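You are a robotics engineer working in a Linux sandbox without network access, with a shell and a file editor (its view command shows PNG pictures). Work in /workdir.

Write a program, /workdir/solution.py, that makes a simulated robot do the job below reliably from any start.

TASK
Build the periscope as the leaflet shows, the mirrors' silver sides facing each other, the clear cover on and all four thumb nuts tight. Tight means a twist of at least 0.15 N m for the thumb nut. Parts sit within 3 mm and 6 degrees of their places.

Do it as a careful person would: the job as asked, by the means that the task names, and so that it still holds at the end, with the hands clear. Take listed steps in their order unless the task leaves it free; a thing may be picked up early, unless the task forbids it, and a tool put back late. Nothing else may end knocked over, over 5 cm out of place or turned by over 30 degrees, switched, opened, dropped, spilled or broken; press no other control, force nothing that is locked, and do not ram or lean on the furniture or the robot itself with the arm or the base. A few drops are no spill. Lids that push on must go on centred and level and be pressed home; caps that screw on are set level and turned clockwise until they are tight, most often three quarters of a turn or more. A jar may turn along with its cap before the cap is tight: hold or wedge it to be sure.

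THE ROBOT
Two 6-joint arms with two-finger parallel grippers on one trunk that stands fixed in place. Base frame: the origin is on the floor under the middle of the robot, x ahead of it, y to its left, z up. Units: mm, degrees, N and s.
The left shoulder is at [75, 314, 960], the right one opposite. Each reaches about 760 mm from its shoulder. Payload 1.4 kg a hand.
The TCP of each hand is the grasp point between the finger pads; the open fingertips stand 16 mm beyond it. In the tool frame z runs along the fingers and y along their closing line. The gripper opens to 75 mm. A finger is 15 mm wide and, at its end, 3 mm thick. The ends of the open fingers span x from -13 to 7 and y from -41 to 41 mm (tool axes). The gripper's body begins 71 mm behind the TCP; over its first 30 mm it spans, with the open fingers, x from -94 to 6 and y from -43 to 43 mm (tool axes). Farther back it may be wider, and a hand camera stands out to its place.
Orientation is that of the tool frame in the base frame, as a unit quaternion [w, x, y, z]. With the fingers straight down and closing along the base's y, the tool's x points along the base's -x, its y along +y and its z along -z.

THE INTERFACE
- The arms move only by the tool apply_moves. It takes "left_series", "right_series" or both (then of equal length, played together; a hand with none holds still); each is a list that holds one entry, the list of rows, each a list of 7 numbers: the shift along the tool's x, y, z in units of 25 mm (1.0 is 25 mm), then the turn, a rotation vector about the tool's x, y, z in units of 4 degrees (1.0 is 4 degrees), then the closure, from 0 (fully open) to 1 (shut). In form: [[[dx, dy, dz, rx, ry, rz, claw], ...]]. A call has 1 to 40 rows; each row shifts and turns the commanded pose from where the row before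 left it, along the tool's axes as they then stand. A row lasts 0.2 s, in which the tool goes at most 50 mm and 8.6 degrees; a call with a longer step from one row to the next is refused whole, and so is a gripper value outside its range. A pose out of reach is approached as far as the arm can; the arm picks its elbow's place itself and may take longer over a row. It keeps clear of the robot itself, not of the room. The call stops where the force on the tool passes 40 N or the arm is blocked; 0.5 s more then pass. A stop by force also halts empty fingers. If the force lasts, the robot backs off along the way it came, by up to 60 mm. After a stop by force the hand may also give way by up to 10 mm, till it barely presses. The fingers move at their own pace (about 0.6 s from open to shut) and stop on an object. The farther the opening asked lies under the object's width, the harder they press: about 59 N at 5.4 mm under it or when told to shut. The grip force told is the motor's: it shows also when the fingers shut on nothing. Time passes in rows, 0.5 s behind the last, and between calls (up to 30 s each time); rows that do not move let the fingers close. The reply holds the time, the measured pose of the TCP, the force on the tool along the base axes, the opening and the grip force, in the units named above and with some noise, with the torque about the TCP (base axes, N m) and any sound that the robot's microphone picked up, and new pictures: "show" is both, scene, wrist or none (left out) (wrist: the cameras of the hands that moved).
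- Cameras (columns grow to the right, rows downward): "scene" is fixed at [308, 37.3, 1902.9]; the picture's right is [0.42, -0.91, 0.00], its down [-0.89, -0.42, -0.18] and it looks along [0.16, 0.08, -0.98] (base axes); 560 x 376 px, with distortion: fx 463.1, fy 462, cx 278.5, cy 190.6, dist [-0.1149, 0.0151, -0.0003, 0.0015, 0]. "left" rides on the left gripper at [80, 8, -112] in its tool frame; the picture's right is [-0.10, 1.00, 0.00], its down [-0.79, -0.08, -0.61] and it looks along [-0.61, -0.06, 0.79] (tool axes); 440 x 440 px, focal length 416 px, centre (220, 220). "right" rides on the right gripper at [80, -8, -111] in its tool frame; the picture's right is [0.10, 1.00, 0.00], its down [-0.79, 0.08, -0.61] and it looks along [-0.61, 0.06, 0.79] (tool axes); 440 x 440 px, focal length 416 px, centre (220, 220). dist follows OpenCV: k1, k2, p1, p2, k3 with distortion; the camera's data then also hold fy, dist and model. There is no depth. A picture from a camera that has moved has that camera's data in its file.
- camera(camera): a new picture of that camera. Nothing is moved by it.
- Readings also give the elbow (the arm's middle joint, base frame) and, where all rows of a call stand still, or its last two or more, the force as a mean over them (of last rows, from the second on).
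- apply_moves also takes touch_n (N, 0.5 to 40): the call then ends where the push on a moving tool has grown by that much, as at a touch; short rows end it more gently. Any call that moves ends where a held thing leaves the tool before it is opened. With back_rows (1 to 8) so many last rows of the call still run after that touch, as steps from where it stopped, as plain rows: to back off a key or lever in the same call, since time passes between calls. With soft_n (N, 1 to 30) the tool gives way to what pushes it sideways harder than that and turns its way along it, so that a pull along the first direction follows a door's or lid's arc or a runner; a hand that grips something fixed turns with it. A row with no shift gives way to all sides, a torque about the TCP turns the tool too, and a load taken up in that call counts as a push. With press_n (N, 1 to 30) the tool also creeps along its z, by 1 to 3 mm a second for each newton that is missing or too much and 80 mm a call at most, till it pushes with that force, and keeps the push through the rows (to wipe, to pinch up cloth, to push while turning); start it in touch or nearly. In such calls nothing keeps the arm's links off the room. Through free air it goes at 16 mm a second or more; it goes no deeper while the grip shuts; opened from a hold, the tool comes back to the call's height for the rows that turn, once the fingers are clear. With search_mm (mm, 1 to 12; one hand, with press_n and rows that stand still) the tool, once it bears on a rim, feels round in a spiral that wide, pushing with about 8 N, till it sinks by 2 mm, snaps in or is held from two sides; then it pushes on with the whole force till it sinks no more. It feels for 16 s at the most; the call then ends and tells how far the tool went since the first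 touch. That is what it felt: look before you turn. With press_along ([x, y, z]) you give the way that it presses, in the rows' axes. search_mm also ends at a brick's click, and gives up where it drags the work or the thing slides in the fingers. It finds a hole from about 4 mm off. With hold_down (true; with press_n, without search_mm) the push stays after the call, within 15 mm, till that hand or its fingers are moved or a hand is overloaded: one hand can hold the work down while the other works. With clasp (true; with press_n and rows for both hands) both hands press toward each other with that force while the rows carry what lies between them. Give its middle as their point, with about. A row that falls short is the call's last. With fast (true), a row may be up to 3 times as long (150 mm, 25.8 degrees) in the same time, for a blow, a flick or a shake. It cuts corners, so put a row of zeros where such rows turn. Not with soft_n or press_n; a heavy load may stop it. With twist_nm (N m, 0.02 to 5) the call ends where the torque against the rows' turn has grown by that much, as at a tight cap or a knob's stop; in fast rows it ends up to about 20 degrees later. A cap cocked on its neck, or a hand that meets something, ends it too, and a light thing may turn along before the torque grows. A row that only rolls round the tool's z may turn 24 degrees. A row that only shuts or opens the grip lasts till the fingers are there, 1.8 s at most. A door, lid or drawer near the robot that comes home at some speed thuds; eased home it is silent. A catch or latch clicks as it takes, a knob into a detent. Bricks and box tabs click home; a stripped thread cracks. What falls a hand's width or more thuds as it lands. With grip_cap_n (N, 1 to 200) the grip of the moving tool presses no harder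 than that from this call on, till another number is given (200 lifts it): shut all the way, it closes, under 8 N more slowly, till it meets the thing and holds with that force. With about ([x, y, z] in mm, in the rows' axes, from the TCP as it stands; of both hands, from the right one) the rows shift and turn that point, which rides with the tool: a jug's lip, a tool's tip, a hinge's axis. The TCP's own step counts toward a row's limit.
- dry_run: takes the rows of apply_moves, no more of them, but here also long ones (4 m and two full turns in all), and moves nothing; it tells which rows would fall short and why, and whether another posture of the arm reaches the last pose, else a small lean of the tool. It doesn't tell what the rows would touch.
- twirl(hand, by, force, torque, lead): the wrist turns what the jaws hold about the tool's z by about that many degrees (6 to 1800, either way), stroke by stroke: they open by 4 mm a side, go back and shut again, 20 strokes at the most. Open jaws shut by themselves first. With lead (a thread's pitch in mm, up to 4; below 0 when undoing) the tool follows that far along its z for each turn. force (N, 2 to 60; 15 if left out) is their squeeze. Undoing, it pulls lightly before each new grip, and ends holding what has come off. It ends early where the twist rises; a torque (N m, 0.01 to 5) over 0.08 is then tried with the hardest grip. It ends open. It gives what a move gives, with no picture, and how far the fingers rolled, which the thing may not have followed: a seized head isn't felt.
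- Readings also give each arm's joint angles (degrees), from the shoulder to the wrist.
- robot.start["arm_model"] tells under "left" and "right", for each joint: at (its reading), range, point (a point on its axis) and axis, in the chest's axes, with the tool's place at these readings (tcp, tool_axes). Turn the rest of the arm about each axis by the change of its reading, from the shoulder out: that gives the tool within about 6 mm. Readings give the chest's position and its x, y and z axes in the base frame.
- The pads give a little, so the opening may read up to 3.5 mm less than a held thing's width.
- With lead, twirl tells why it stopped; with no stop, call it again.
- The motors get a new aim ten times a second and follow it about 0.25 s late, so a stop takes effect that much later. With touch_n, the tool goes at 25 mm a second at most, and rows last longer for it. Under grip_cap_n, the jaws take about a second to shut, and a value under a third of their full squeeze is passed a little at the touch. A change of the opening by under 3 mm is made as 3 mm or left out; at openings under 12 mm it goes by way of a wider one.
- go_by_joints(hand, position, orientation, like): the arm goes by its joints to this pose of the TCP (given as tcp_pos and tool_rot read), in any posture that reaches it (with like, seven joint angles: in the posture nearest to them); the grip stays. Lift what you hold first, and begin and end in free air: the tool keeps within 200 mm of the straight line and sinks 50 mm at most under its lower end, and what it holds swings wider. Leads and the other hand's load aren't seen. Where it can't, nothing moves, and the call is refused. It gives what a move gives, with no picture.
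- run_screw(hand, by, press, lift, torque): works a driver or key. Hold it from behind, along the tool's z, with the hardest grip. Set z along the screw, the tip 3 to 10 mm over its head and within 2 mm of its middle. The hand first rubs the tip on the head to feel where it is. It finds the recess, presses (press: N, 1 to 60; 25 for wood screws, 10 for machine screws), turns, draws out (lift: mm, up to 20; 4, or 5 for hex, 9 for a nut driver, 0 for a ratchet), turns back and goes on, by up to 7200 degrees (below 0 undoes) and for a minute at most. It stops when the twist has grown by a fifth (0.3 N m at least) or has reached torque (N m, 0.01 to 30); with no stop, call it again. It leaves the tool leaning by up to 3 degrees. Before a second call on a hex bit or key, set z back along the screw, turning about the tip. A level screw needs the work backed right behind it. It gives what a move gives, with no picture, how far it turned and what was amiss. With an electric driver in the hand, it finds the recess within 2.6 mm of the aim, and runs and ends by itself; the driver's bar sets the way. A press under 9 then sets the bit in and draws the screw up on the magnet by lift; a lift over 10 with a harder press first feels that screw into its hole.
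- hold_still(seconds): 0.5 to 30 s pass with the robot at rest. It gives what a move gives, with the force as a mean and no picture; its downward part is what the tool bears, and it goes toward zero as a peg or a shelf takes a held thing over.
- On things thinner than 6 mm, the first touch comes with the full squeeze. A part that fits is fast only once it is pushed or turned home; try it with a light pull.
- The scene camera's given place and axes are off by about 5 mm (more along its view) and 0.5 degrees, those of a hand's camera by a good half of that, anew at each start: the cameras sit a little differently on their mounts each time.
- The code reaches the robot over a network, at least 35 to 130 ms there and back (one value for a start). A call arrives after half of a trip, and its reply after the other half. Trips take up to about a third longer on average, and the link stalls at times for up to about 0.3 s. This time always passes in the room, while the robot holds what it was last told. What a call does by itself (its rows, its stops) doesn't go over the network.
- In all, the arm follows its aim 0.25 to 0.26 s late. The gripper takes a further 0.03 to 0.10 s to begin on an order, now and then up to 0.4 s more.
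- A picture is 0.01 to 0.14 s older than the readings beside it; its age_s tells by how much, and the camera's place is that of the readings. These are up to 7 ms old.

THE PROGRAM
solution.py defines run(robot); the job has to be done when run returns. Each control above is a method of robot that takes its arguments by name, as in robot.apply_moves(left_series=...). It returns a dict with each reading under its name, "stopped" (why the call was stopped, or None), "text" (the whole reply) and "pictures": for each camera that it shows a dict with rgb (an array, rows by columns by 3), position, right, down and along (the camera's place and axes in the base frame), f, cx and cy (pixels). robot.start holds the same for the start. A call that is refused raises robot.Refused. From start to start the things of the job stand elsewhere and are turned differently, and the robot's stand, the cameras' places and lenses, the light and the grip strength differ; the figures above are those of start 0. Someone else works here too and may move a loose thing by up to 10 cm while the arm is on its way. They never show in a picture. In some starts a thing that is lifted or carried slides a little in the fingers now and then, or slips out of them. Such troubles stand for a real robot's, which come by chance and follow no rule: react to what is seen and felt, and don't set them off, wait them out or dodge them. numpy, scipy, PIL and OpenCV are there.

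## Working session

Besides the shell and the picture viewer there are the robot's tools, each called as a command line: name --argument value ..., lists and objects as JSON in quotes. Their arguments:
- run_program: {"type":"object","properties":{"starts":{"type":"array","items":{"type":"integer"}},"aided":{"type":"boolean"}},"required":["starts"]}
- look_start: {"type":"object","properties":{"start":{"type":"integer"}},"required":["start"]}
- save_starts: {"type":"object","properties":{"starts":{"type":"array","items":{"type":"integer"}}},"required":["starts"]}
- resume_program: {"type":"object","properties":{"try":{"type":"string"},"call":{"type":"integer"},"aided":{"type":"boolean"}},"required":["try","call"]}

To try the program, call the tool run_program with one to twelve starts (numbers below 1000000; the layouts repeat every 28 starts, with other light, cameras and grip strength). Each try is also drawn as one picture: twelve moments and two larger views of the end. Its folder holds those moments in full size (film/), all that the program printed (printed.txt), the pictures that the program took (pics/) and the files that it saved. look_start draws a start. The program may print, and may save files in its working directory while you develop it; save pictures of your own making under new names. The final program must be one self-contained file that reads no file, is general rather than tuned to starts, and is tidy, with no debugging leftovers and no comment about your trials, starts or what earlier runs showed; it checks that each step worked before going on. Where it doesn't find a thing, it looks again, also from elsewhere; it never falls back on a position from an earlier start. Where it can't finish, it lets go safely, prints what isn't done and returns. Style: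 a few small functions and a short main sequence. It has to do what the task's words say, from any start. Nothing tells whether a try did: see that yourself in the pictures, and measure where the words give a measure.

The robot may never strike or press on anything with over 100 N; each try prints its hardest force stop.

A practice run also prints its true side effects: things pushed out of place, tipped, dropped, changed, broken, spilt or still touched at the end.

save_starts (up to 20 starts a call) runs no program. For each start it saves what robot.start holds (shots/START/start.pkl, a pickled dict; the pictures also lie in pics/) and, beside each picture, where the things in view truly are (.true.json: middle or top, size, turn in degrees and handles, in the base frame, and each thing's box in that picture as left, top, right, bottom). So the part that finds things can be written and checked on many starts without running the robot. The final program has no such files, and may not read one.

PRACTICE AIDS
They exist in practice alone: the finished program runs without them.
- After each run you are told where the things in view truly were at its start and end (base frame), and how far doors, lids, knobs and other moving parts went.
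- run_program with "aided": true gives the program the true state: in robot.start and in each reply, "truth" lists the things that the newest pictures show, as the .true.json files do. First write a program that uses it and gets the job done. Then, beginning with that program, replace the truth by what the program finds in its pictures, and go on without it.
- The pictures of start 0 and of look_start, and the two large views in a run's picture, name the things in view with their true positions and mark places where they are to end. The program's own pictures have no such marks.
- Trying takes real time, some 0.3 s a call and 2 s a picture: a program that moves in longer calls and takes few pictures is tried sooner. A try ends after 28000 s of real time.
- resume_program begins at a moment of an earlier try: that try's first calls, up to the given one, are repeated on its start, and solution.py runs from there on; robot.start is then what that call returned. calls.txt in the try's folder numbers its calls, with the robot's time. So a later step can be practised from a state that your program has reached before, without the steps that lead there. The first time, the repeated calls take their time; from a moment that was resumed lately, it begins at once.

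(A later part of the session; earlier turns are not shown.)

```bash
cd /workdir && cat src/b_see.py src/c_things.py
```

```text
# ---------------------------------------------------------------- pictures

def sample(image, pixels):
    """Values of an image at any array of pixel positions; NaN outside it."""
    flat = np.asarray(pixels, np.float32).reshape(-1, 2)
    padded = np.pad(flat, ((0, -len(flat) % 1024 + 1024), (0, 0))).reshape(-1, 1024, 2)
    values = cv2.remap(image, padded, None, cv2.INTER_LINEAR, borderValue=(np.nan,) * 4)
    return values.reshape(-1, *image.shape[2:])[:len(flat)].reshape(
        pixels.shape[:-1] + image.shape[2:])


def traits(rgb):
    """How much each colour looks like each kind of thing; a step of 1 is a clear difference."""
    r, g, b = np.moveaxis(rgb, -1, 0)
    total = r + g + b + 30
    light = np.log(total) / 0.25
    return np.stack([-light, light, (r - b) / total / 0.05, (r + g - 2 * b) / total / 0.15,
                     (g - r) / total / 0.08, (b - r) / total / 0.05, (r - g) / total / 0.1,
                     (b - r) / total / 0.03], -1)


TRAIT = {name: k for k, name in enumerate(
    ("dark", "light", "wood", "end wall", "long wall", "pane", "mirror", "steel"))}


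class View:
    """A hand camera's picture, with the arm's state at that moment."""

    def __init__(self, arm, picture):
        self.arm, self.bent, self.opening = arm, arm.bent, arm.opening
        self.rgb = picture["rgb"].astype(np.float32) * arm.balance
        self.f, self.centre = picture["f"], np.array([picture["cx"], picture["cy"]]) - 0.5
        self.clear = self.rgb.copy()
        self.clear[self.hand_mask()] = np.nan

    @property
    def camera(self):
        return self.arm.chain(self.bent + self.arm.offsets)[0] @ self.arm.mount

    def pixels(self, T, points):
        """Where points lie in the picture, T being their frame as the camera sees it."""
        seen = apply(T, points)
        return seen[..., :2] / np.maximum(seen[..., 2:], 1) * self.f + self.centre

    def ground(self, pixel, z):
        """The point at height z that a pixel shows."""
        camera = self.camera
        ray = camera[:3, :3] @ np.r_[(pixel - self.centre) / self.f, 1]
        return camera[:3, 3] + ray * (z - camera[2, 3]) / min(ray[2], -0.05)

    def hand_mask(self):
        mask = np.zeros(self.rgb.shape[:2], np.uint8)
        pieces = [corners([50, 90, 6]) + [-40, 0, -64]]
        root = [[6, 32, -71], [6, -1, -71], [-85, -1, -71]]
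        for side in (1, -1):
            for points in (np.r_[FINGER_BACK[:2], FINGER_PAD, root[1:]],
                           np.r_[FINGER_BACK[1:], FINGER_PAD[2:], root]):
                pieces.append((points + [0, self.opening / 2, 0]) * [1, side, 1])
        for points in pieces:
            outline = self.pixels(inv(self.arm.mount), points).round().astype(np.int32)
            cv2.fillConvexPoly(mask, cv2.convexHull(outline), 1)
        return cv2.dilate(mask, np.ones((5, 5), np.uint8)) > 0

    def balance(self):
        """Gains that give the commonest light colour, the table's, its usual hue."""
        seen = self.clear[~np.isnan(self.clear[..., 0])] + 1
        seen = seen[(seen.sum(1) > 0.8 * np.median(seen.sum(1))) & (seen.max(1) < 250)]
        hues, bins = np.log(seen[:, ::2] / seen[:, 1:2]), np.arange(-0.3, 0.3, 0.005)
        counts = cv2.GaussianBlur(np.histogram2d(*hues.T, bins)[0], (0, 0), 2)
        red, blue = bins[list(np.unravel_index(counts.argmax(), counts.shape))]
        return np.exp([0.05 - red, 0, -0.125 - blue], dtype=np.float32)

    def from_above(self, image, z, grid, tip=0):
        """An image of this view redrawn on a level grid at height z."""
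        points = np.dstack([grid, np.full(grid.shape[:2], z)])
        return np.nan_to_num(sample(image, self.pixels(inv(self.camera @ turn(x=tip)), points)))


class Edges:
    """Points along a model's edges: direction, outward side, the trait inside, and precision."""

    def __init__(self):
        self.rows = np.zeros((0, 11))

    def add(self, a, b, outward, trait, blur=1.0, spacing=4.0):
        a, b = np.asarray(a, float), np.asarray(b, float)
        length = norm(b - a)
        inset = min(2.0, 0.3 * length) / length
        shares = np.linspace(inset, 1 - inset, max(3, int(length / spacing)))
        self.put(a + np.outer(shares, b - a), unit(b - a), outward, trait, blur)

    def put(self, points, along, outward, trait, blur=1.0):
        rows = np.zeros((len(points), 11))
        rows[:, :3], rows[:, 3:6], rows[:, 6:9] = points, along, outward
        rows[:, 9:] = TRAIT[trait], blur
        self.rows = np.r_[self.rows, rows]

    def add_circle(self, radius, z, trait, blur=1.0, count=36, bulge=0):
        angles = np.radians(np.arange(count) * 360 / count)
        out = np.c_[np.cos(angles), np.sin(angles), 0 * angles]
        self.put(out * radius + UP * z, np.cross(UP, out), unit(out + UP * bulge), trait, blur)

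    def add_box(self, T, half, eye, trait, blur=1.0, rounded=0.0, floor=False, spacing=4.0):
        """The outline of a box as it is seen from eye."""
        eye, core = apply(inv(T), eye), np.array(half) - rounded
        for k, i, j in ((0, 1, 2), (1, 2, 0), (2, 0, 1)):
            for si, sj in product((1, -1), repeat=2):
                middle, along = np.zeros(3), np.eye(3)[k] * core[k]
                middle[i], middle[j] = si * core[i], sj * core[j]
                both_or_none = (si * eye[i] > core[i]) == (sj * eye[j] > core[j])
                if both_or_none or (middle[2] < 0 and not floor):
                    continue
                out = unit(np.cross(along, middle - eye))
                out *= np.sign(out @ middle)
                a, b = apply(T, middle + out * rounded + [along, -along])
                self.add(a, b, T[:3, :3] @ out, trait, blur, spacing)

    def hide(self, T, half, eye):
        """Drops the points that lie behind a box."""
        eye, points = apply(inv(T), eye), apply(inv(T), self.rows[:, :3])
        ways = points - eye + 1e-9
        ends = np.sort([(-np.array(half) - eye) / ways, (half - eye) / ways], axis=0)
        enter, leave = ends[0].max(1), ends[1].min(1)
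        outside = (abs(points) > half).any(1)
        self.rows = self.rows[~((enter < leave) & (enter < 1) & (leave > 0) & outside)]

    def drawn(self, view, T):
        """Pixel positions and outward normals."""
        points, along, outward = self.rows[:, :3], self.rows[:, 3:6], self.rows[:, 6:9]
        at = view.pixels(T, points)
        normal = unit((view.pixels(T, points + along) - at)[:, ::-1] * [-1, 1])
        side = ((view.pixels(T, points + outward) - at) * normal).sum(1, keepdims=True)
        return at, normal * np.where(side < 0, -1, 1)

    def own_trait(self, rgb):
        kinds = self.rows[:, 9].astype(int)
        return traits(rgb)[np.arange(len(kinds)), ..., kinds]

    def contrast(self, image, at, normal):
        """How well each point parts inside from outside; at may hold many trials per point."""
        step = normal[:, None] * 2.5
        inside, outside = (self.own_trait(sample(image, at + s)) for s in (-step, step))
        return np.nan_to_num(np.clip(inside - outside, -0.5, 1.5))

    def seek(self, image, at, normal, reach):
        """The picture's edge across each point, whether there is one, and whether it is in view."""
        steps = np.arange(-reach - 2, reach + 2.01, 0.5)
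        line = at[:, None] + normal[:, None] * steps[:, None]
        beside = normal[:, None, ::-1] * [-1, 1]
        rgb = sum(sample(image, line + beside * k) for k in (-1, 0, 1)) / 3
        trait = self.own_trait(rgb)
        fall = np.nan_to_num(trait[:, :-8] - trait[:, 8:])
        slope = np.nan_to_num(norm(rgb[:, 2:] - rgb[:, :-2], axis=2))
        before, peak, after = slope[:, 2:-4], slope[:, 3:-3], slope[:, 4:-2]
        merit = np.sqrt(peak) * np.clip(fall, 0, 2) * (peak >= before) * (peak >= after)
        best = np.arange(len(at)), (merit * np.exp(-0.5 * (steps[4:-4] / reach) ** 2)).argmax(1)
        a, b, c = before[best], peak[best], after[best]
        offset = steps[4:-4][best[1]] + 0.25 * (a - c) / np.minimum(a - 2 * b + c, -1e-6)
        in_view = ~np.isnan(trait[:, len(steps) // 2 + np.array([-4, 4])]).any(1)
        return at + normal * offset[:, None], (fall[best] > 0.6) & (merit[best] > 0), in_view


def fit(view, edges, frame, mean, spread, reaches, start=None, image=None):
    """Moves the parameters of frame(v) until the edges lie on the picture's.

    Returns them, their covariance, and how many points agree out of how many in view."""
    image = view.clear if image is None else image
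    v, prior = np.array(mean if start is None else start, float), inv(spread)
    if not len(edges.rows):
        return v, spread, 0, 0
    points, blur = edges.rows[:, :3], edges.rows[:, 10]
    for reach in reaches:
        at, normal = edges.drawn(view, frame(v))
        found, good, in_view = edges.seek(image, at, normal, reach)

        def misses(v):
            return ((view.pixels(frame(v), points) - found) * normal).sum(1) * good

        J = np.array([misses(v + d) - misses(v) for d in np.eye(len(v)) * 0.01]).T * 100
        miss = misses(v)
        for _ in range(4):
            weight = good / (1 + (miss / (reach / 3)) ** 2) ** 2 / (0.8 * blur) ** 2
            information = J.T @ (J * weight[:, None]) + prior
            step = -np.linalg.solve(information, J.T @ (weight * miss) + prior @ (v - mean))
            v, miss = v + step, miss + J @ step
    return v, inv(information), int((good & in_view & (abs(miss) < 1.3)).sum()), int(in_view.sum())


# ---------------------------------------------------------------- the board and the rack

def part_half(kind):
    return np.array([LENGTH[kind], THICK, HEIGHT]) / 2


class Tray:
    """A wooden plate on the table.  Its frame lies in the middle of its top."""

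    def __init__(self, name, place, size, slots=(), filled=False, studs=()):
        self.name, self.place, self.slots, self.studs = name, place, slots, studs
        self.half, self.top = np.array(size) / 2, TABLE + size[2]
        self.filled, self.covered = [filled] * len(slots), False
        self.seen = None

    @property
    def pose(self):
        return level(self.place, self.top)

    @property
    def block(self):
        return self.pose, self.half, 0

    def seat(self, k):
        """The pose of the part that stands in slot k, in the tray's frame."""
        _, x, y, angle = self.slots[k]
        return shift(x, y, HEIGHT / 2 - SUNK) @ turn(z=angle)

    def solids(self):
        parts = [(self.seat(k), part_half(slot[0]))
                 for k, slot in enumerate(self.slots) if self.filled[k]]
        return parts + [(shift(x, y, STUD_TOP / 2), np.array([3, 3, STUD_TOP / 2]))
                        for x, y in self.studs]

    def edges(self, eye):
        edges = Edges()
        for k, (kind, x, y, angle) in enumerate(self.slots):
            if self.filled[k]:
                half = part_half(kind) - UP * SUNK / 2
                edges.add_box(raised(self.seat(k), SUNK / 2), half, eye, kind, 2.0, rounded=1.0)
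            else:
                rim = shift(x, y) @ turn(z=angle)
                for a, b, out in rectangle(rim, part_half(kind) + 0.55):
                    edges.add(a, b, out, "dark")
        edges.add_box(shift(z=-self.half[2]), self.half, eye, "wood", 2.0, floor=True,
                      spacing=6 if self.slots else 3)
        for x, y in self.studs:
            foot = np.array([x, y, 0.0])
            across = unit(np.cross(foot - eye, UP))
            for out in (across, -across):
                edges.add(foot + out * 3 + UP * 6, foot + out * 3 + UP * 62, out, "steel")
        for T, half in self.solids():
            edges.hide(T, half + 1.0, eye)
        return edges

    def layers(self):
        """For a search from above: (trait, height, points that should show it)."""
        layers = {}
        for k, (kind, x, y, angle) in enumerate(self.slots):
            line = np.outer(np.arange(3 - LENGTH[kind] / 2, LENGTH[kind] / 2, 4), [1, 0, 0])
            keys = [(kind, 44), (kind, 30)] if self.filled[k] else [("dark", 0)]
            for key in keys:
                layers.setdefault(key, []).extend(apply(self.seat(k), line)[:, :2])
        if not self.slots:
            layers = {("wood", 0): ring(self.half - 9), ("table", 0): ring(self.half + 12)}
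        return [(trait, self.top + z, np.array(points)) for (trait, z), points in layers.items()]


def rectangle(T, half):
    """The four sides of a rectangle: both ends and the outward direction."""
    ends = apply(T, corners([*half[:2], 0])[[0, 4, 6, 2]])
    return [(a, b, unit(np.cross(b - a, T[:3, 2]))) for a, b in zip(ends, np.roll(ends, -1, 0))]


def ring(half, spacing=5):
    """Points (x, y) around a rectangle."""
    return np.concatenate([np.linspace(a, b, int(norm(b - a) / spacing) + 1, endpoint=False)
                           for a, b, _ in rectangle(np.eye(4), half)])[:, :2]


def likeness(view, kind):
    """An image that is near 1 where the picture shows a kind of thing and 0 elsewhere."""
    dark, _, wood, yellow, green, _, red, _ = np.moveaxis(
        traits(cv2.GaussianBlur(view.rgb, (0, 0), 0.8)), -1, 0)
    around = traits(cv2.morphologyEx(view.rgb, cv2.MORPH_CLOSE, np.ones((23, 23), np.uint8)))
    signs = {
        "dark": [(dark - around[..., TRAIT["dark"]]) / 2, around[..., TRAIT["wood"]] - 1],
        "end wall": [2 * (yellow - 3.2), red < 1.4],
        "long wall": [2 * (green - 0.6), red < 1.4],
        "mirror": [2 * (red - 1.7)],
        "pane": [0 * red],
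        "wood": [2 * (wood - 1.3), 4 * (1.2 - red)],
        "table": [2 * (1.7 - wood)],
        "handle": [6 * (red - 0.68), 3.4 - yellow],
        "not handle": [6 * (0.85 - red)]}[kind]
    image = np.prod(np.clip(signs, 0, 1), axis=0) * ~np.isnan(view.clear[..., 0])
    return image.astype(np.float32)


def search(views, layers, period, tips=(0,), away=(), cell=4.0):
    """The likeliest places (x, y, yaw) of a pattern in some views, each with the camera's tip."""
    middle = np.mean([view.ground(view.centre, TRAY_TOP)[:2] for view in views], axis=0)
    grid = np.dstack(np.meshgrid(*[np.arange(-80, 81) * cell] * 2)) + middle
    images = {kind: [likeness(view, kind) for view in views] for kind, _, _ in layers}
    reach = int(max(norm(points, axis=1).max() for _, _, points in layers) / cell) + 1
    found = []
    for tip in tips:
        plans = [cv2.GaussianBlur(np.max([view.from_above(image, z, grid, tip) for view, image
                                          in zip(views, images[kind])], axis=0), (0, 0), 1.0)
                 for kind, z, _ in layers]
        for yaw in range(-period // 2, period // 2, 4):
            score = 0
            for plan, (_, _, points) in zip(plans, layers):
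                kernel = np.zeros((2 * reach + 1,) * 2, np.float32)
                cells = (points @ turn(z=yaw)[:2, :2].T / cell).round().astype(int) + reach
                np.add.at(kernel, (cells[:, 1], cells[:, 0]), 1)
                score = score + cv2.filter2D(plan, -1, kernel, borderType=cv2.BORDER_CONSTANT)
            for tray in away:
                score[norm(grid - tray.place[:2], axis=2) < 150] = 0
            best = np.unravel_index(score.argmax(), score.shape)
            found.append((score[best], np.r_[grid[best], yaw], tip))
    guesses = []
    for _, place, tip in sorted(found, key=lambda f: -f[0]):
        if all(norm(place - other) > 10 or tip != other_tip for other, other_tip in guesses):
            guesses.append((place, tip))
    return guesses[:6]


class Bench:
    """Both arms' errors and the places of the board and the rack, estimated together."""

    def __init__(self, robot):
        self.robot, self.state = robot, np.zeros(33)
        arm_spread = [1.5, 3, 3, 4, 2.5, 3, 2.5, 2.5, 2.5, 0.2, 0.2, 0.2]
        self.spread = np.diag(np.r_[arm_spread * 2, [100, 100, 50] * 3] ** 2)
        self.left = Arm(robot, "left", self.state[:12])
        self.right = Arm(robot, "right", self.state[12:24])
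        self.board = Tray("board", self.state[24:27], (262, 120, 17), GROOVES, False, STUDS)
        self.rack = Tray("rack", self.state[27:30], (260, 210, 17), SLOTS, True)
        self.mat = Tray("cover's board", self.state[30:], (270, 210, 12))
        self.span = {self.left: np.arange(12), self.right: np.arange(12, 24),
                     self.board: np.arange(24, 27), self.rack: np.arange(27, 30),
                     self.mat: np.arange(30, 33)}
        self.cover, self.home, self.mirror_turned = None, None, {}
        for arm in (self.left, self.right):
            self.tie_offsets(arm)

    def tie_offsets(self, arm):
        """Amid its workspace an arm's offsets turn the tool but hardly shift it."""
        T = pose(arm.root + [300, 0, -80]) @ facing(0)
        q, span = arm.solve(T)[0], self.span[arm][:6]
        _, axes, points = arm.chain(q)
        J = np.radians(np.cross(axes, T[:3, 3] - points)).T / 3.0
        spread = inv(inv(self.spread[np.ix_(span, span)]) + J.T @ J)
        self.absorb(span, -spread @ J.T @ J @ arm.sag(q), spread)

    def loosen(self, tray, by):
        """Allows for the tray having moved by about so many mm."""
        span = self.span[tray]
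        self.spread[span, span] += np.square([by, by, by / 2])

    def absorb(self, span, values, spread):
        """Takes over a new estimate of a part of the state."""
        before = self.spread[np.ix_(span, span)]
        gain = self.spread[:, span] @ inv(before)
        self.state += gain @ (values - self.state[span])
        self.spread += gain @ (spread - before) @ gain.T

    def find_mount(self, view):
        """Measures where the camera sits on the hand, from the outline of the open fingers."""
        arm, edges = view.arm, Edges()
        for side, (line, outward) in product((1, -1), ((FINGER_BACK, 1), (FINGER_PAD, -1))):
            line = (line + [0, view.opening / 2, 0]) * [1, side, 1]
            for a, b in zip(line, line[1:]):
                edges.add(a, b, [0, outward * side, 0], "dark", 0.8, spacing=2)
        given, span = inv(arm.given_mount), self.span[arm][6:]
        trials = np.array(list(product(np.arange(-8, 8.1), repeat=3)))
        at = view.pixels(given, edges.rows[:, None, :3] - trials @ given[:3, :3])
        best = trials[edges.contrast(view.rgb, at, edges.drawn(view, given)[1]).sum(0).argmax()]
        v, spread, agree, seen = fit(
            view, edges, lambda v: inv(arm.given_mount @ untwist(v)), self.state[span],
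            self.spread[np.ix_(span, span)], (5, 3, 2), np.r_[best, 0, 0, 0], view.rgb)
        if agree > 0.8 * seen:
            self.absorb(span, v, spread)
        return agree > 0.8 * seen

    def register(self, view, tray, held=None, guess=None):
        """Fits a tray to a view; returns the number of agreeing points and a way to accept it."""
        arm = view.arm
        span = np.r_[self.span[arm], self.span[tray]]
        place, tip = (tray.place.copy(), 0) if guess is None else guess
        mean = np.r_[self.state[span[:12]], place, np.zeros(6)]
        spread = np.diag(np.r_[np.zeros(15), np.repeat([0.8, 0.25], 3) ** 2])
        spread[:15, :15] = self.spread[np.ix_(span, span)]
        if guess is not None:
            spread[12:15, 12:15] += np.diag([100, 100, 50]) ** 2

        def frame(v):
            tool = arm.chain(view.bent + v[:6])[0] @ untwist(v[15:])
            return inv(tool @ arm.given_mount @ untwist(v[6:12])) @ level(v[12:15], tray.top)

        def model(v):
            camera = inv(frame(v))
            edges = tray.edges(camera[:3, 3])
            if held is not None:
                edges.hide(camera @ inv(arm.mount) @ held[0], held[1], camera[:3, 3])
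            return edges

        def toward(T, v):
            """The likeliest parameters near v that give the tray pose T in the camera."""
            for _ in range(2):
                back = inv(frame(v))
                J = np.array([twist(back @ frame(v + d)) for d in np.eye(21) * 0.01]).T * 100
                v = v + spread @ J.T @ inv(J @ spread @ J.T + 0.01 * np.eye(6)) @ twist(back @ T)
            return v

        v = toward(turn(x=-tip) @ frame(mean), mean) if tip else mean
        edges = model(v)
        at, normal = edges.drawn(view, frame(v))
        trials = np.array(list(product(np.arange(-18, 18.1, 2), repeat=2)))
        score = edges.contrast(view.clear, at[:, None] + trials, normal).sum(0)
        aside = trials[(score * (1 - norm(trials, axis=1) / 100)).argmax()] / view.f
        v = toward(shift(*aside * frame(v)[2, 3]) @ frame(v), v)
        v = fit(view, edges, frame, mean, spread, (9, 6) if guess is None else (14, 9, 6), v)[0]
        v, after, agree, seen = fit(view, model(v), frame, mean, spread, (4, 3, 2), v)
        surprise = (v - mean) @ inv(spread) @ (v - mean)

        def accept():
            tray.place[:] = place
            self.spread[np.ix_(span, span)] = spread[:15, :15]
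            self.absorb(span, v[:15], after[:15, :15])
            tray.seen = view.camera @ frame(v)

        return agree if agree > max(60, 0.55 * seen) and surprise < 150 else 0, accept

    def measure(self, view, tray, held=None, anywhere=True):
        """Finds a tray in a view, first where it was, then anywhere."""
        results = [self.register(view, tray, held)] if tray.seen is not None else []
        if not results or not results[0][0] and anywhere:
            pitch = self.span[view.arm][1:4]
            unsure = self.spread[np.ix_(pitch, pitch)].sum() > 2
            guesses = search([view], tray.layers(), 360 if any(tray.filled) else 180,
                             (-6, -3, 0, 3, 6) if unsure else (0,))
            results = [self.register(view, tray, held, guess) for guess in guesses]
        agree, accept = max(results, key=lambda result: result[0])
        if agree:
            accept()
        return agree > 0

    def find_mat(self, views):
        """Finds the cover's board, which a single view may not tell from other wood."""
        guess = search(views, self.mat.layers(), 180, away=(self.board, self.rack))[0]
        agree, accept = max((self.register(view, self.mat, guess=guess) for view in views),
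                            key=lambda result: result[0])
        if agree:
            accept()
            for view in views:
                self.measure(view, self.mat, anywhere=False)
        return agree > 0


# ---------------------------------------------------------------- the cover and the nuts

PLATE, HANDLE, ROUND = np.array([131, 60, 3.0]), np.array([40, 11, 13.0]), 4.0
COVER_SEAT = shift(z=HEIGHT - SUNK)
# A nut's frame lies in the middle of its body, z toward its flat side.  Radius, bottom and top:
NUT_BODY, NUT_COLLAR, NUT_HOLE = (12.8, -6.5, 6.5), (7.5, -11.5, -6.5), 3.3


def locate(views, model, T, spread, reaches=(10, 6)):
    """Refines the pose of a thing whose edges are model(eye); also tells the share that agrees."""
    v, spread, shares = np.zeros(6), np.diag(np.square(spread)), []
    for view in views:
        before, mean = inv(view.camera) @ T, v
        for stage in (reaches, (4, 3, 2)):
            edges = model(inv(before @ untwist(v))[:3, 3])
            v, after, agree, seen = fit(view, edges, lambda v: before @ untwist(v), mean, spread,
                                        stage, v)
        spread = after + np.diag(np.repeat([1.0, 0.3], 3) ** 2)
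        shares.append(agree / max(seen, 0.5 * len(edges.rows), 1))
    return T @ untwist(v), np.mean(shares)


def red_side(view, T):
    """Whether the mirror at pose T has its red back toward its own +y (1) or -y (-1)."""
    side = np.sign(apply(inv(T), view.camera[:3, 3])[1])
    face = [(x, side * THICK / 2, z) for x, z in product(range(-24, 25, 6), range(0, 22, 4))]
    red = np.nanmean(sample(likeness(view, "mirror"), view.pixels(inv(view.camera) @ T, face)))
    return side if red > 0.5 else -side


def seating(view, tray, k):
    """How the part in slot k stands off its seat, and how well the picture shows it."""
    kind, seat = tray.slots[k][0], tray.seat(k)

    def model(eye):
        edges = Edges()
        edges.add_box(shift(z=SUNK / 2), part_half(kind) - UP * SUNK / 2, eye, kind, rounded=1.0,
                      spacing=2)
        for T, half in tray.solids():
            edges.hide(inv(seat) @ T, half + 1.0, eye)
        return edges

    T, share = locate([view], model, tray.seen @ seat, [0.5, 0.4, 4, 2, 3, 0.3], (14, 9, 6))
    return twist(inv(tray.seen @ seat) @ T), share


def cover_edges(eye):
    """The cover's frame lies in the middle of its plate's underside."""
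    edges, handle = Edges(), shift(z=2 * PLATE[2] + HANDLE[2])
    edges.add_box(shift(z=PLATE[2]), PLATE, eye, "steel", 1.5, floor=True, spacing=6)
    edges.hide(handle, HANDLE + 1, eye)
    edges.add_box(handle, HANDLE, eye, "wood", rounded=ROUND, floor=True, spacing=2.5)
    return edges


def find_cover(view):
    """The cover's pose, or None."""
    inside = np.concatenate([ring(HANDLE - inset, 4) for inset in (3, 7)])
    layers = [("handle", TABLE + 38, inside), ("not handle", TABLE + 38, ring(HANDLE + 24))]
    fits = [locate([view], cover_edges, shift(*place[:2], TABLE + 12) @ turn(z=place[2]),
                   [8, 8, 3, 3, 3, 4], (14, 9, 6))
            for place, _ in search([view], layers, 180)]
    T, share = max(fits, key=lambda f: f[1])
    return T if share > 0.6 else None


def nut_edges(eye):
    edges = Edges()
    for radius, low, high in (NUT_BODY, NUT_COLLAR):
        edges.add_circle(radius, low, "dark", bulge=-1)
        edges.add_circle(radius, high, "dark", bulge=1)
        for side in (1, -1) if norm(eye[:2]) > radius else ():
            out = turn(z=bearing(eye) + side * np.degrees(np.arccos(radius / norm(eye[:2]))))[:3, 0]
            edges.add(out * radius + UP * low, out * radius + UP * high, out, "dark", spacing=2)
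    points, along, outward = edges.rows[:, :3], edges.rows[:, 3:6], edges.rows[:, 6:9]
    sight = unit(points - eye)
    aside = unit(np.cross(sight, along))
    aside *= np.sign((aside * outward).sum(1, keepdims=True))
    rays = (points + aside * 0.5)[:, None] + sight[:, None] * np.arange(-30, 30, 0.5)[:, None]
    for radius, low, high in (NUT_BODY, NUT_COLLAR):
        inside = (norm(rays[..., :2], axis=2) < radius) & (rays[..., 2] > low) & (rays[..., 2] < high)
        edges.rows[inside.any(1), 10] = 0
    edges.rows = edges.rows[edges.rows[:, 10] > 0]
    if abs(unit(eye)[2]) > 0.3:
        edges.add_circle(NUT_HOLE, NUT_BODY[2] if eye[2] > 0 else NUT_COLLAR[1], "dark", count=20)
    return edges


def dark_spots(view):
    """Pixels at the middles of dark grey patches that are about as large as a nut."""
    rgb = cv2.GaussianBlur(view.rgb, (0, 0), 1.0)
    around = cv2.morphologyEx(rgb[..., 0].copy(), cv2.MORPH_CLOSE, np.ones((95, 95)))
    dark = (rgb[..., 0] < 0.6 * around) & (abs(rgb[..., 0] - rgb[..., 2]) < 0.17 * around)
    dark = (dark & ~np.isnan(view.clear[..., 0])).astype(np.uint8)
    depth = cv2.distanceTransform(np.pad(dark, 1), cv2.DIST_L2, 5)[1:-1, 1:-1]
    spots = []
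    while depth.max() > 4:
        pixel = np.array(np.unravel_index(depth.argmax(), depth.shape)[::-1])
        radius = view.f * 13 / norm(view.ground(pixel, TABLE + 15) - view.camera[:3, 3])
        if 0.45 * radius < depth.max() < 1.25 * radius:
            spots.append(pixel)
        cv2.circle(depth, pixel, int(max(1.4 * radius, 1.5 * depth.max())), 0, -1)
    return spots


def find_nut(views, point):
    """The pose of the nut that lies near a point, or None."""
    ways = [(0, 0, 1.5, 1.5), (180, 0, 1.5, 1.5)]
    ways += [(tilt, heading, 15, loose) for heading in range(0, 360, 30)
             for tilt, loose in ((90, 1.5), (40, 10))]
    fits = []
    for tilt, heading, *spread in ways:
        T, share = locate(views, nut_edges, pose(point) @ turn(z=heading) @ turn(y=tilt),
                          [6, 6, 6, *spread, 0.01], (12, 8, 6))
        fits.append((share - 0.05 * (tilt == 40), T))
    share, T = max(fits, key=lambda f: f[0])
    return T if share > 0.6 else None
```

```bash
cd /workdir && cat src/d_move.py src/e_parts.py dev/e5.py dev/hook.py dev/build.py
```

```text
# ---------------------------------------------------------------- looking around

# Where the hands look from: x, y, azimuth.  The right hand's are mirrored.
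LOOKOUTS = [(300, 300, 0), (330, 130, -20), (330, 260, -55), (330, 400, 10), (400, 380, 0),
            (280, 150, -55), (250, 400, 35), (230, 250, -10)]


def rest(arm):
    """Takes an arm out of the other's way."""
    T = shift(200, 1.55 * arm.root[1], 990) @ facing(0)
    if norm(gap(arm.pose, T)[:3]) > 40:
        arm.travel(T)


def choose(bench, arm):
    rest(bench.left if arm is bench.right else bench.right)
    return arm


def sweep(bench, arm):
    """Yields views of one half of the table."""
    side = np.sign(choose(bench, arm).root[1])
    for x, y, azimuth in LOOKOUTS:
        arm.travel(arm.above(shift(x, side * y, 990) @ facing(side * azimuth), 0))
        yield arm.look()


def calibrate(bench, arm):
    """Measures the camera's colour cast and its place on the hand."""
    for view in sweep(bench, arm):
        if bench.find_mount(view):
            arm.balance = view.balance()
            return
    raise Failed(f"the {arm.side} camera does not show the fingers clearly")


def find_tray(bench, arm, tray, held=None):
    """Finds a tray anew: from around where it was, then from everywhere."""
    for aside in (0, 40, -40) if tray.seen is not None else ():
        if bench.measure(arm.look_at(tray.pose[:3, 3], 360, aside), tray, held):
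            return
    if not any(bench.measure(view, tray, held) for view in sweep(bench, arm)):
        raise Failed(f"the {tray.name} is not to be seen")


def survey(bench):
    left, right, board, rack = bench.left, bench.right, bench.board, bench.rack
    calibrate(bench, left)
    find_tray(bench, left, rack)
    for aside in (30, -30):
        view = left.look_at(rack.pose[:3, 3], 330, aside)
        bench.measure(view, rack)
        for k in np.flatnonzero([slot[0] == "mirror" for slot in SLOTS]):
            bench.mirror_turned[k] = red_side(view, rack.pose @ rack.seat(k)) > 0
    bench.home = rack.place.copy()
    for arm in (left, right):
        if arm is right:
            calibrate(bench, right)
        find_tray(bench, arm, board)
        for aside in (40, -40):
            bench.measure(arm.look_at(board.pose[:3, 3], 310, aside), board)
    views = []
    for view in sweep(bench, right):
        views.append(view)
        if len(views) >= 4 and bench.find_mat(views):
            return look_for_cover(bench)
    raise Failed("the cover's board is not to be seen")


def look_for_cover(bench):
    arm, middle = choose(bench, bench.right), bench.mat.pose[:3, 3]
    spots = [middle + [x, y, 0] for x, y in ((0, 40), (-90, 90), (70, 90), (-80, -60), (70, -60))]
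    for spot in spots if bench.cover is None else [bench.cover[:3, 3]] + spots:
        cover = find_cover(arm.look_at(spot, 320))
        if cover is not None:
            bench.cover = cover
            return
    raise Failed("the cover is not to be seen")


def approach(bench, arm, tray, T, heights, held=None):
    """Comes down over a pose T in a tray's frame, measuring the tray at each height."""
    arm.travel(arm.above(tray.pose @ T, heights[0]))
    for k, height in enumerate(heights):
        before = tray.pose @ T
        if k:
            arm.move(*[arm.above(tray.seen @ T, h) for h in np.linspace(heights[k - 1], height, 4)[1:]])
        seen = bench.measure(arm.look(), tray, held, anywhere=False)
        if not seen and k == 0 or norm(gap(before, tray.pose @ T)[:3]) > 12:
            leave(arm, heights[0] - height)
            find_tray(bench, arm, tray, held)
            raise Failed(f"the {tray.name} was not where it had been")


def leave(arm, height):
    """Rises from where the hand is."""
    start = arm.pose
    arm.move(*[arm.above(start, h) for h in np.linspace(0, height, 6)[1:]])


# ---------------------------------------------------------------- sliding the board and the rack

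def part_hold(flip, lean):
    """The tool's pose in the frame of a wall, pane or mirror that it holds by the top."""
    return turn(z=flip) @ shift(-4, 0, HEIGHT / 2 - 20 + TIP) @ facing(0, lean)


def cover_hold(flip, lean):
    return turn(z=flip) @ shift(-4, 0, 2 * PLATE[2] + 6 + TIP) @ facing(0, lean)


def handholds(tray):
    """Ways to take hold of a tray: the tool's pose in its frame, the width held, the opening."""
    ways = list(product((0, 10, 20), (0, 180)))
    if tray.covered:
        return [(COVER_SEAT @ cover_hold(flip, lean), 2 * HANDLE[1], 45) for lean, flip in ways]
    if any(tray.filled):
        return [(tray.seat(k) @ part_hold(flip, lean), THICK, 24) for lean, flip in ways
                for k in np.flatnonzero(tray.filled)]
    return [(turn(z=side) @ shift(x, 51.75, TIP - 7) @ facing(flip, lean), 16.5, 21.5)
            for lean, flip in ways for side in (0, 180) for x in (-10, -35, 15)]


def route(bench, tray, suits):
    """The shortest free way, as a list of places, to a place whose pose suits."""
    blocks = [other.block for other in (bench.board, bench.rack, bench.mat) if other is not tray]
    if tray is bench.board:
        blocks.append((shift(-35) @ level(bench.home, TRAY_TOP), bench.rack.half + [35, 0, 0], 0))
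    if not bench.board.covered:
        blocks.append((raised(bench.cover, 30), PLATE, 0))
    steps = [np.arange(-20, 21) * 10, np.arange(-20, 21) * 10, np.arange(-32, 33) * 6]
    places = np.stack(np.meshgrid(*steps, indexing="ij"), -1) + tray.place
    outline = np.pad(ring(tray.half, 20), ((0, 0), (0, 1)))
    clear = np.array([clearance(apply(level(slab, TABLE), outline), blocks) for slab in places])
    start = (20, 20, 32)
    on_table = (places[..., 0] > min(bench.home[0] - 125, tray.place[0]) - 1) & (
        places[..., 0] < max(bench.home[0], tray.place[0]) + 1)
    free = on_table & (clear > min(12, clear[start] - 2))
    front = np.zeros_like(free)
    front[start] = True
    wave = np.where(front, 0, -1)
    while front.any():
        cells = np.argwhere(front & (clear > 12))
        good = cells[suits(level(places[tuple(cells.T)], tray.top))] if len(cells) else []
        if len(good):
            way = [good[norm(good - start, axis=1).argmin()]]
            for count in range(wave.max() - 1, -1, -1):
                near = np.argwhere(wave == count)
                near = near[abs(near - way[-1]).max(1) == 1]
                straight = start + (way[-1] - start) * count / (count + 1)
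                way.append(near[norm(near - straight, axis=1).argmin()])
            return places[tuple(np.array(way[::-1]).T)]
        front = binary_dilation(front, np.ones((3, 3, 3))) & free & (wave < 0)
        wave[front] = wave.max() + 1
    raise Failed(f"there is no room to move the {tray.name}")


def drag(bench, tray, places):
    """Slides a tray along as much of a way as one grip allows."""
    poses, options = level(places, tray.top), []
    for arm, (T, width, opening) in product((bench.left, bench.right), handholds(tray)):
        room = np.minimum.accumulate(arm.room(poses @ T, raised(poses @ T, 20)))
        count = int((room > 3).sum())
        options.append(((count, min(room[count - 1], 10)), arm, T, width, opening))
    (count, _), arm, T, width, opening = max(options, key=lambda option: option[0])
    if count < 2:
        raise Failed(f"the {tray.name} is out of reach")
    choose(bench, arm).claw = 0.0
    approach(bench, arm, tray, T, (115, 40))
    grasp(arm, tray.seen @ T, 25, width, opening)
    arm.move(*[P @ inv(poses[0]) @ tray.seen @ T for P in poses[1:count]], step=8)
    tray.place[:] = twist(arm.pose @ inv(T))[[0, 1]].tolist() + [bearing((arm.pose @ inv(T))[:3, 0])]
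    bench.loosen(tray, 6)
    release(arm, opening, 115)
    arm.claw = 0.0
    find_tray(bench, arm, tray)


def bring(bench, tray, suits):
    """Slides a tray until suits(its pose, degrees to spare) holds."""
    for _ in range(6):
        if suits(tray.pose[None], 2.5)[0]:
            return
        drag(bench, tray, route(bench, tray, lambda poses: suits(poses, 6)))
    raise Failed(f"the {tray.name} could not be brought into reach")


def grasp(arm, T, height, width, opening):
    """Comes straight down to T and grips a thing of this width."""
    arm.claw = 1 - opening / 75
    arm.move(arm.above(T, height), still=3)
    arm.move(raised(T, 12))
    arm.settle(raised(T, 12), 0.6, 3)
    arm.move(T, step=8)
    arm.settle(T, 0.5, 3)
    stood = arm.pose
    if stood[2, 3] > T[2, 3] + 3.5 or not width - 3.5 < arm.grip(0) < width + 1.5:
        release(arm, opening, 100)
        raise Failed("the grip missed")
    return stood


def release(arm, opening, height):
    arm.settle(arm.pose)
    arm.grip(opening)
    leave(arm, height)


# ---------------------------------------------------------------- walls, panes and mirrors

def part_ways(bench, groove):
    """Ways to fill a groove: the slot, and the tool's poses in the rack's and the board's frame."""
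    kind, rack = GROOVES[groove][0], bench.rack
    ways = []
    for lean, slot, flip, half_turn in product((0, 10, 20), np.flatnonzero(rack.filled), (0, 180),
                                               (False, True)):
        if SLOTS[slot][0] == kind and bench.mirror_turned.get(slot, half_turn) == half_turn:
            ways.append((slot, rack.seat(slot) @ part_hold(flip, lean),
                         bench.board.seat(groove) @ part_hold(flip + 180 * half_turn, lean)))
    return ways


def slot_room(arm, rack_poses, T):
    return arm.room(rack_poses @ T, raised(rack_poses @ T, 20))


def groove_room(arm, board_poses, T):
    return arm.room(*[raised(board_poses @ T @ turn(y=pitch), height)
                      for pitch, height in product((5, -5), (0, 55))])


def board_suits(bench, poses, spare):
    """At which of these poses of the board the arms can fill its grooves and put on the cover."""
    rack = bench.rack.pose
    good = np.max([bench.right.room(raised(poses @ T, 25)) for _, T in cover_ways(bench)], 0) > spare
    for groove in np.flatnonzero(np.logical_not(bench.board.filled)):
        ways = part_ways(bench, groove)
        near = [way for way in ways if slot_room(bench.left, rack, way[1]) > 4]
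        good &= np.max([groove_room(bench.left, poses, T) for _, _, T in near or ways], 0) > spare
    return good


def near_home(bench, poses, within):
    """At which of these poses the rack is near where it was found, and turned as it was."""
    return (norm(poses[:, :2, 3] - bench.home[:2], axis=1) < within) & (
        abs(wrap(bearing(poses[:, :2, 0].T) - bench.home[2])) < 5 + within / 20)


def insert(bench, tray, k, T, sway):
    """Sets the held part into slot k, where the tool will have pose T: one corner goes in first,
    slides to the slot's end, and the rest is lowered after it."""
    arm, kind, seat = bench.left, tray.slots[k][0], tray.seat(k)
    toward = -seat[:3, 3] if kind == "pane" else T[:3, 0]
    lead = np.sign(toward @ seat[:3, 0] + 1e-6)
    corner = seat @ shift(lead * LENGTH[kind] / 2, 0, -HEIGHT / 2)

    def tool(inset, aside, height, pitch):
        return corner @ shift(-lead * inset, aside, height) @ turn(y=lead * pitch) @ inv(corner) @ T

    approach(bench, arm, tray, tool(6, 0, 0, 5), (100, 65, 16), (inv(T) @ seat, part_half(kind) + 2))
    arm.settle(tray.seen @ tool(6, 0, 13, 5))
    path = [(6, 0, 5.5, 5)] + [(6, aside * sway, 5.5, 5) for aside in (1, -1, 0)]
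    path += [(6, 0, 4.5, 5), (-2.5, 0, 4.5, 5), (-2.5, 0, 4.5, 2.5), (-2, 0, 4.5, 0), (0, 0, 2, 0)]
    arm.move(*[tray.seen @ tool(*point) for point in path], step=2)
    if gap(tray.seen @ T, arm.pose)[2] < 6.5:
        arm.move(tray.seen @ tool(0, 0, -3.5, 0), step=2)
    bench.loosen(tray, 3)
    return gap(tray.seen @ T, arm.pose)[2] < 3.5


def set_part(bench, groove):
    arm, rack, board = bench.left, bench.rack, bench.board
    bring(bench, board, lambda poses, spare: board_suits(bench, poses, spare))
    ways = [way for way in part_ways(bench, groove) if groove_room(arm, board.pose, way[2]) > 2]
    bring(bench, rack, lambda poses, spare: near_home(bench, poses, 130 - 5 * spare) & (
        np.max([slot_room(arm, poses, T) for _, T, _ in ways], 0) > spare))
    slot, pick, put = max(ways, key=lambda way: min(
        slot_room(arm, rack.pose, way[1]), groove_room(arm, board.pose, way[2]), 6))
    choose(bench, arm).claw = 0.4
    approach(bench, arm, rack, pick, (100, 35))
    stood = grasp(arm, rack.seen @ pick, 25, THICK, 28)
    miss = twist(inv(rack.seen @ pick) @ stood) * [1, 0, 1, 0, 1, 0]
    leave(arm, 100)
    rack.filled[slot] = False
    bench.loosen(rack, 1.5)
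    for sway in (1.5, 2.5, 3.5):
        if insert(bench, board, groove, put @ untwist(miss), sway):
            break
        leave(arm, 80)
    else:
        raise Failed(f"the {GROOVES[groove][0]} does not go into its groove")
    release(arm, 20, 95)
    board.filled[groove] = True
    arm.grip(75)
    view = arm.look()
    bench.measure(view, board)
    return seating(view, board, groove)


# ---------------------------------------------------------------- the cover

def cover_ways(bench):
    """Ways to carry the cover: the tool's poses in the cover's and in the board's frame."""
    ways = [(cover_hold(flip, lean), COVER_SEAT @ cover_hold(other, lean))
            for lean, flip, other in product((0, 10, 20, 30), (0, 180), (0, 180))]
    return [way for way in ways if bench.right.room(raised(bench.cover @ way[0], 15)) > 3] or ways


def fit_cover(bench):
    arm, board = bench.right, bench.board
    bring(bench, board, lambda poses, spare: board_suits(bench, poses, spare))
    look_for_cover(bench)
    pick, put = max(cover_ways(bench), key=lambda way: min(arm.room(raised(board.pose @ way[1], 25)), 6))
    arm.travel(arm.above(bench.cover @ pick, 110))
    for height in (80, 30):
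        arm.move(arm.above(bench.cover @ pick, height))
        bench.cover, share = locate([arm.look()], cover_edges, bench.cover, [3, 3, 2, 1, 1, 1.5])
        if share < 0.5:
            leave(arm, 110 - height)
            raise Failed("the cover was not where it had been")
    stood = grasp(arm, bench.cover @ pick, 25, 2 * HANDLE[1], 50)
    put = put @ untwist(twist(inv(bench.cover @ pick) @ stood) * [1, 0, 1, 0, 1, 0])
    arm.move(raised(stood, 15))
    leave(arm, 115)
    held = (inv(put) @ COVER_SEAT @ shift(z=2 * PLATE[2] + HANDLE[2]), HANDLE + 2)
    approach(bench, arm, board, put, (60, 26), held)
    arm.settle(raised(board.seen @ put, 22))
    arm.move(raised(board.seen @ put, 11), step=3)
    for radius in (0, 1.5, 3):
        if gap(board.seen @ put, arm.pose)[2] > 13.5:
            arm.move(*[shift(*turn(z=a)[:2, 0] * radius, 11) @ board.seen @ put for a in range(0, 361, 45)])
    arm.move(raised(board.seen @ put, -3), step=3)
    height = gap(board.seen @ put, arm.pose)[2]
    release(arm, 50, 80)
    board.covered = True
    arm.claw = 0
    bench.loosen(board, 3)
    return height
def main(robot):
    b=Bench(robot)
    survey(b);say('SURVEY',b.board.place,b.rack.place,b.mat.place,b.cover[:3,3],b.mirror_turned,b.left.offsets,b.right.offsets)
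    for g in range(8):
        for k in range(3):
            try: say('PART',g,GROOVES[g][0],set_part(b,g));break
            except Failed as e:
                say('FAILED',e)
                if b.left.opening<10: return
        if g==3: bring(b,b.rack,lambda P,sp:near_home(b,P,45-6*sp))
    say('COVER',fit_cover(b))
    find_tray(b,b.right,b.board)
run=guarded(main)
# ---- development hooks
import pickle as _pk, time as _time, traceback as _tb
np.set_printoptions(precision=2,suppress=True,linewidth=220)
_LOG=[];_OUT=[];_LAST=[];_N=[0]
def say(*a):
    with open('dbg.txt','a') as f: print(f'[{_N[0]}]',*a,file=f)
class _Rob:
    def __init__(s,r): s._r=r;s.start=r.start;s.Refused=r.Refused;_LOG.append(('start',{},r.start))
    def __getattr__(s,n):
        def f(**k):
            r=getattr(s._r,n)(**k);_LOG.append((n,k,r));_N[0]+=1
            ex=[l for l in r['text'].split('\n') if not l.startswith(('left_','right_','time_s','chest','left joints allow','right joints allow','taken'))]
            sd=k.get('hand') or ('left' if 'left_series' in k else 'right' if 'right_series' in k else None)
            o={a:b for a,b in k.items() if 'series' not in a}
            if sd and sd+'_tcp_pos' in r: 
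                with open('calls2.txt','a') as g: print(_N[0],r.get('time_s'),n,sd[0],o,r[sd+'_tcp_pos'],'F',r[sd+'_force'],'M',r[sd+'_wrist_torque'],'op',r[sd+'_opening'],r[sd+'_grasp_force'],r['stopped'] or '',ex or '',file=g)
            if ex or r['stopped']: say('  !',n,o,r['stopped'],ex)
            return r
        return f
def overlay(view,edges,T,txt='',s=1):
    im=np.uint8(np.where(np.isnan(view.clear),view.rgb*.8+[25,0,25],view.rgb))[:,:,::-1]
    im=cv2.resize(im,None,fx=s,fy=s,interpolation=cv2.INTER_CUBIC)
    if edges is not None and len(edges.rows):
        at,n=edges.drawn(view,T);f,g,iv=edges.seek(view.clear,at,n,2)
        for p,q,ok,i in zip(at,f,g,iv):
            if i: cv2.circle(im,tuple(np.round((p+.5)*s-.5).astype(int)),1 if s>1 else 0,(0,255,0) if ok and norm(p-q)<1.3 else (255,0,0),-1)
    im=im[::-1,::-1].copy();cv2.putText(im,txt,(4,16),0,.5,(0,255,255),1);return im
_fit=fit
def fit(view,edges,frame,*a,**k):
    o=_fit(view,edges,frame,*a,**k);_LAST[:]=[view,edges,frame(o[0]),o[2],o[3]];return o
_measure=Bench.measure
def _m(self,view,tray,*a,**k):
    old=tray.place.copy();ok=_measure(self,view,tray,*a,**k)
    say('measure',view.arm.side[0],tray.name,ok,_LAST[3:],tray.place,'d',tray.place-old,'local',gap(tray.pose,tray.seen) if ok else '')
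    cv2.imwrite(f'o{_N[0]:04d}_{tray.name}.jpg',overlay(*_LAST[:3],f'{_N[0]} {tray.name} {ok}'));return ok
Bench.measure=_m
def truth(r,name): return [t for t in r.get('truth',[]) if name in t['name']]
def guarded(main):
    def run(robot):
        try: main(_Rob(robot))
        except Exception:
            say(_tb.format_exc());print(_tb.format_exc()[-700:])
        _pk.dump(_LOG,open('log.pkl','wb'))
    return run
if 'run' in globals(): run=guarded(run)
def _wrap(name,fmt):
    f=globals()[name]
    def g(*a,**k):
        r=f(*a,**k);say(name,*fmt(r,*a,**k));return r
    globals()[name]=g
_wrap('route',lambda r,b,t,s:(t.name,len(r),r[0],r[-1]))
_wrap('grasp',lambda r,arm,T,*a:(arm.side[0],gap(T,r),arm.opening))
_wrap('insert',lambda r,b,t,k,T,*a:(r,twist(inv(t.seen@T)@b.left.pose),b.left.force))
_locate=locate
def locate(views,model,*a,**k):
    r=_locate(views,model,*a,**k)
    if model is not nut_edges: cv2.imwrite(f'o{_N[0]:04d}_loc.jpg',overlay(*_LAST[:3],f'{_N[0]} {r[1]:.2f}'))
    return r
import sys,glob
src=''.join(open(f).read() for f in sorted(glob.glob('/workdir/src/*.py')))
open('/workdir/dev/prog.py','w').write(src)
if len(sys.argv)>1:
    src+='\n\n'+open('/workdir/dev/hook.py').read()
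    for f in sys.argv[1:]:
        if f!='dev': src+='\n\n'+open(f).read()
open('/workdir/solution.py','w').write(src)
```

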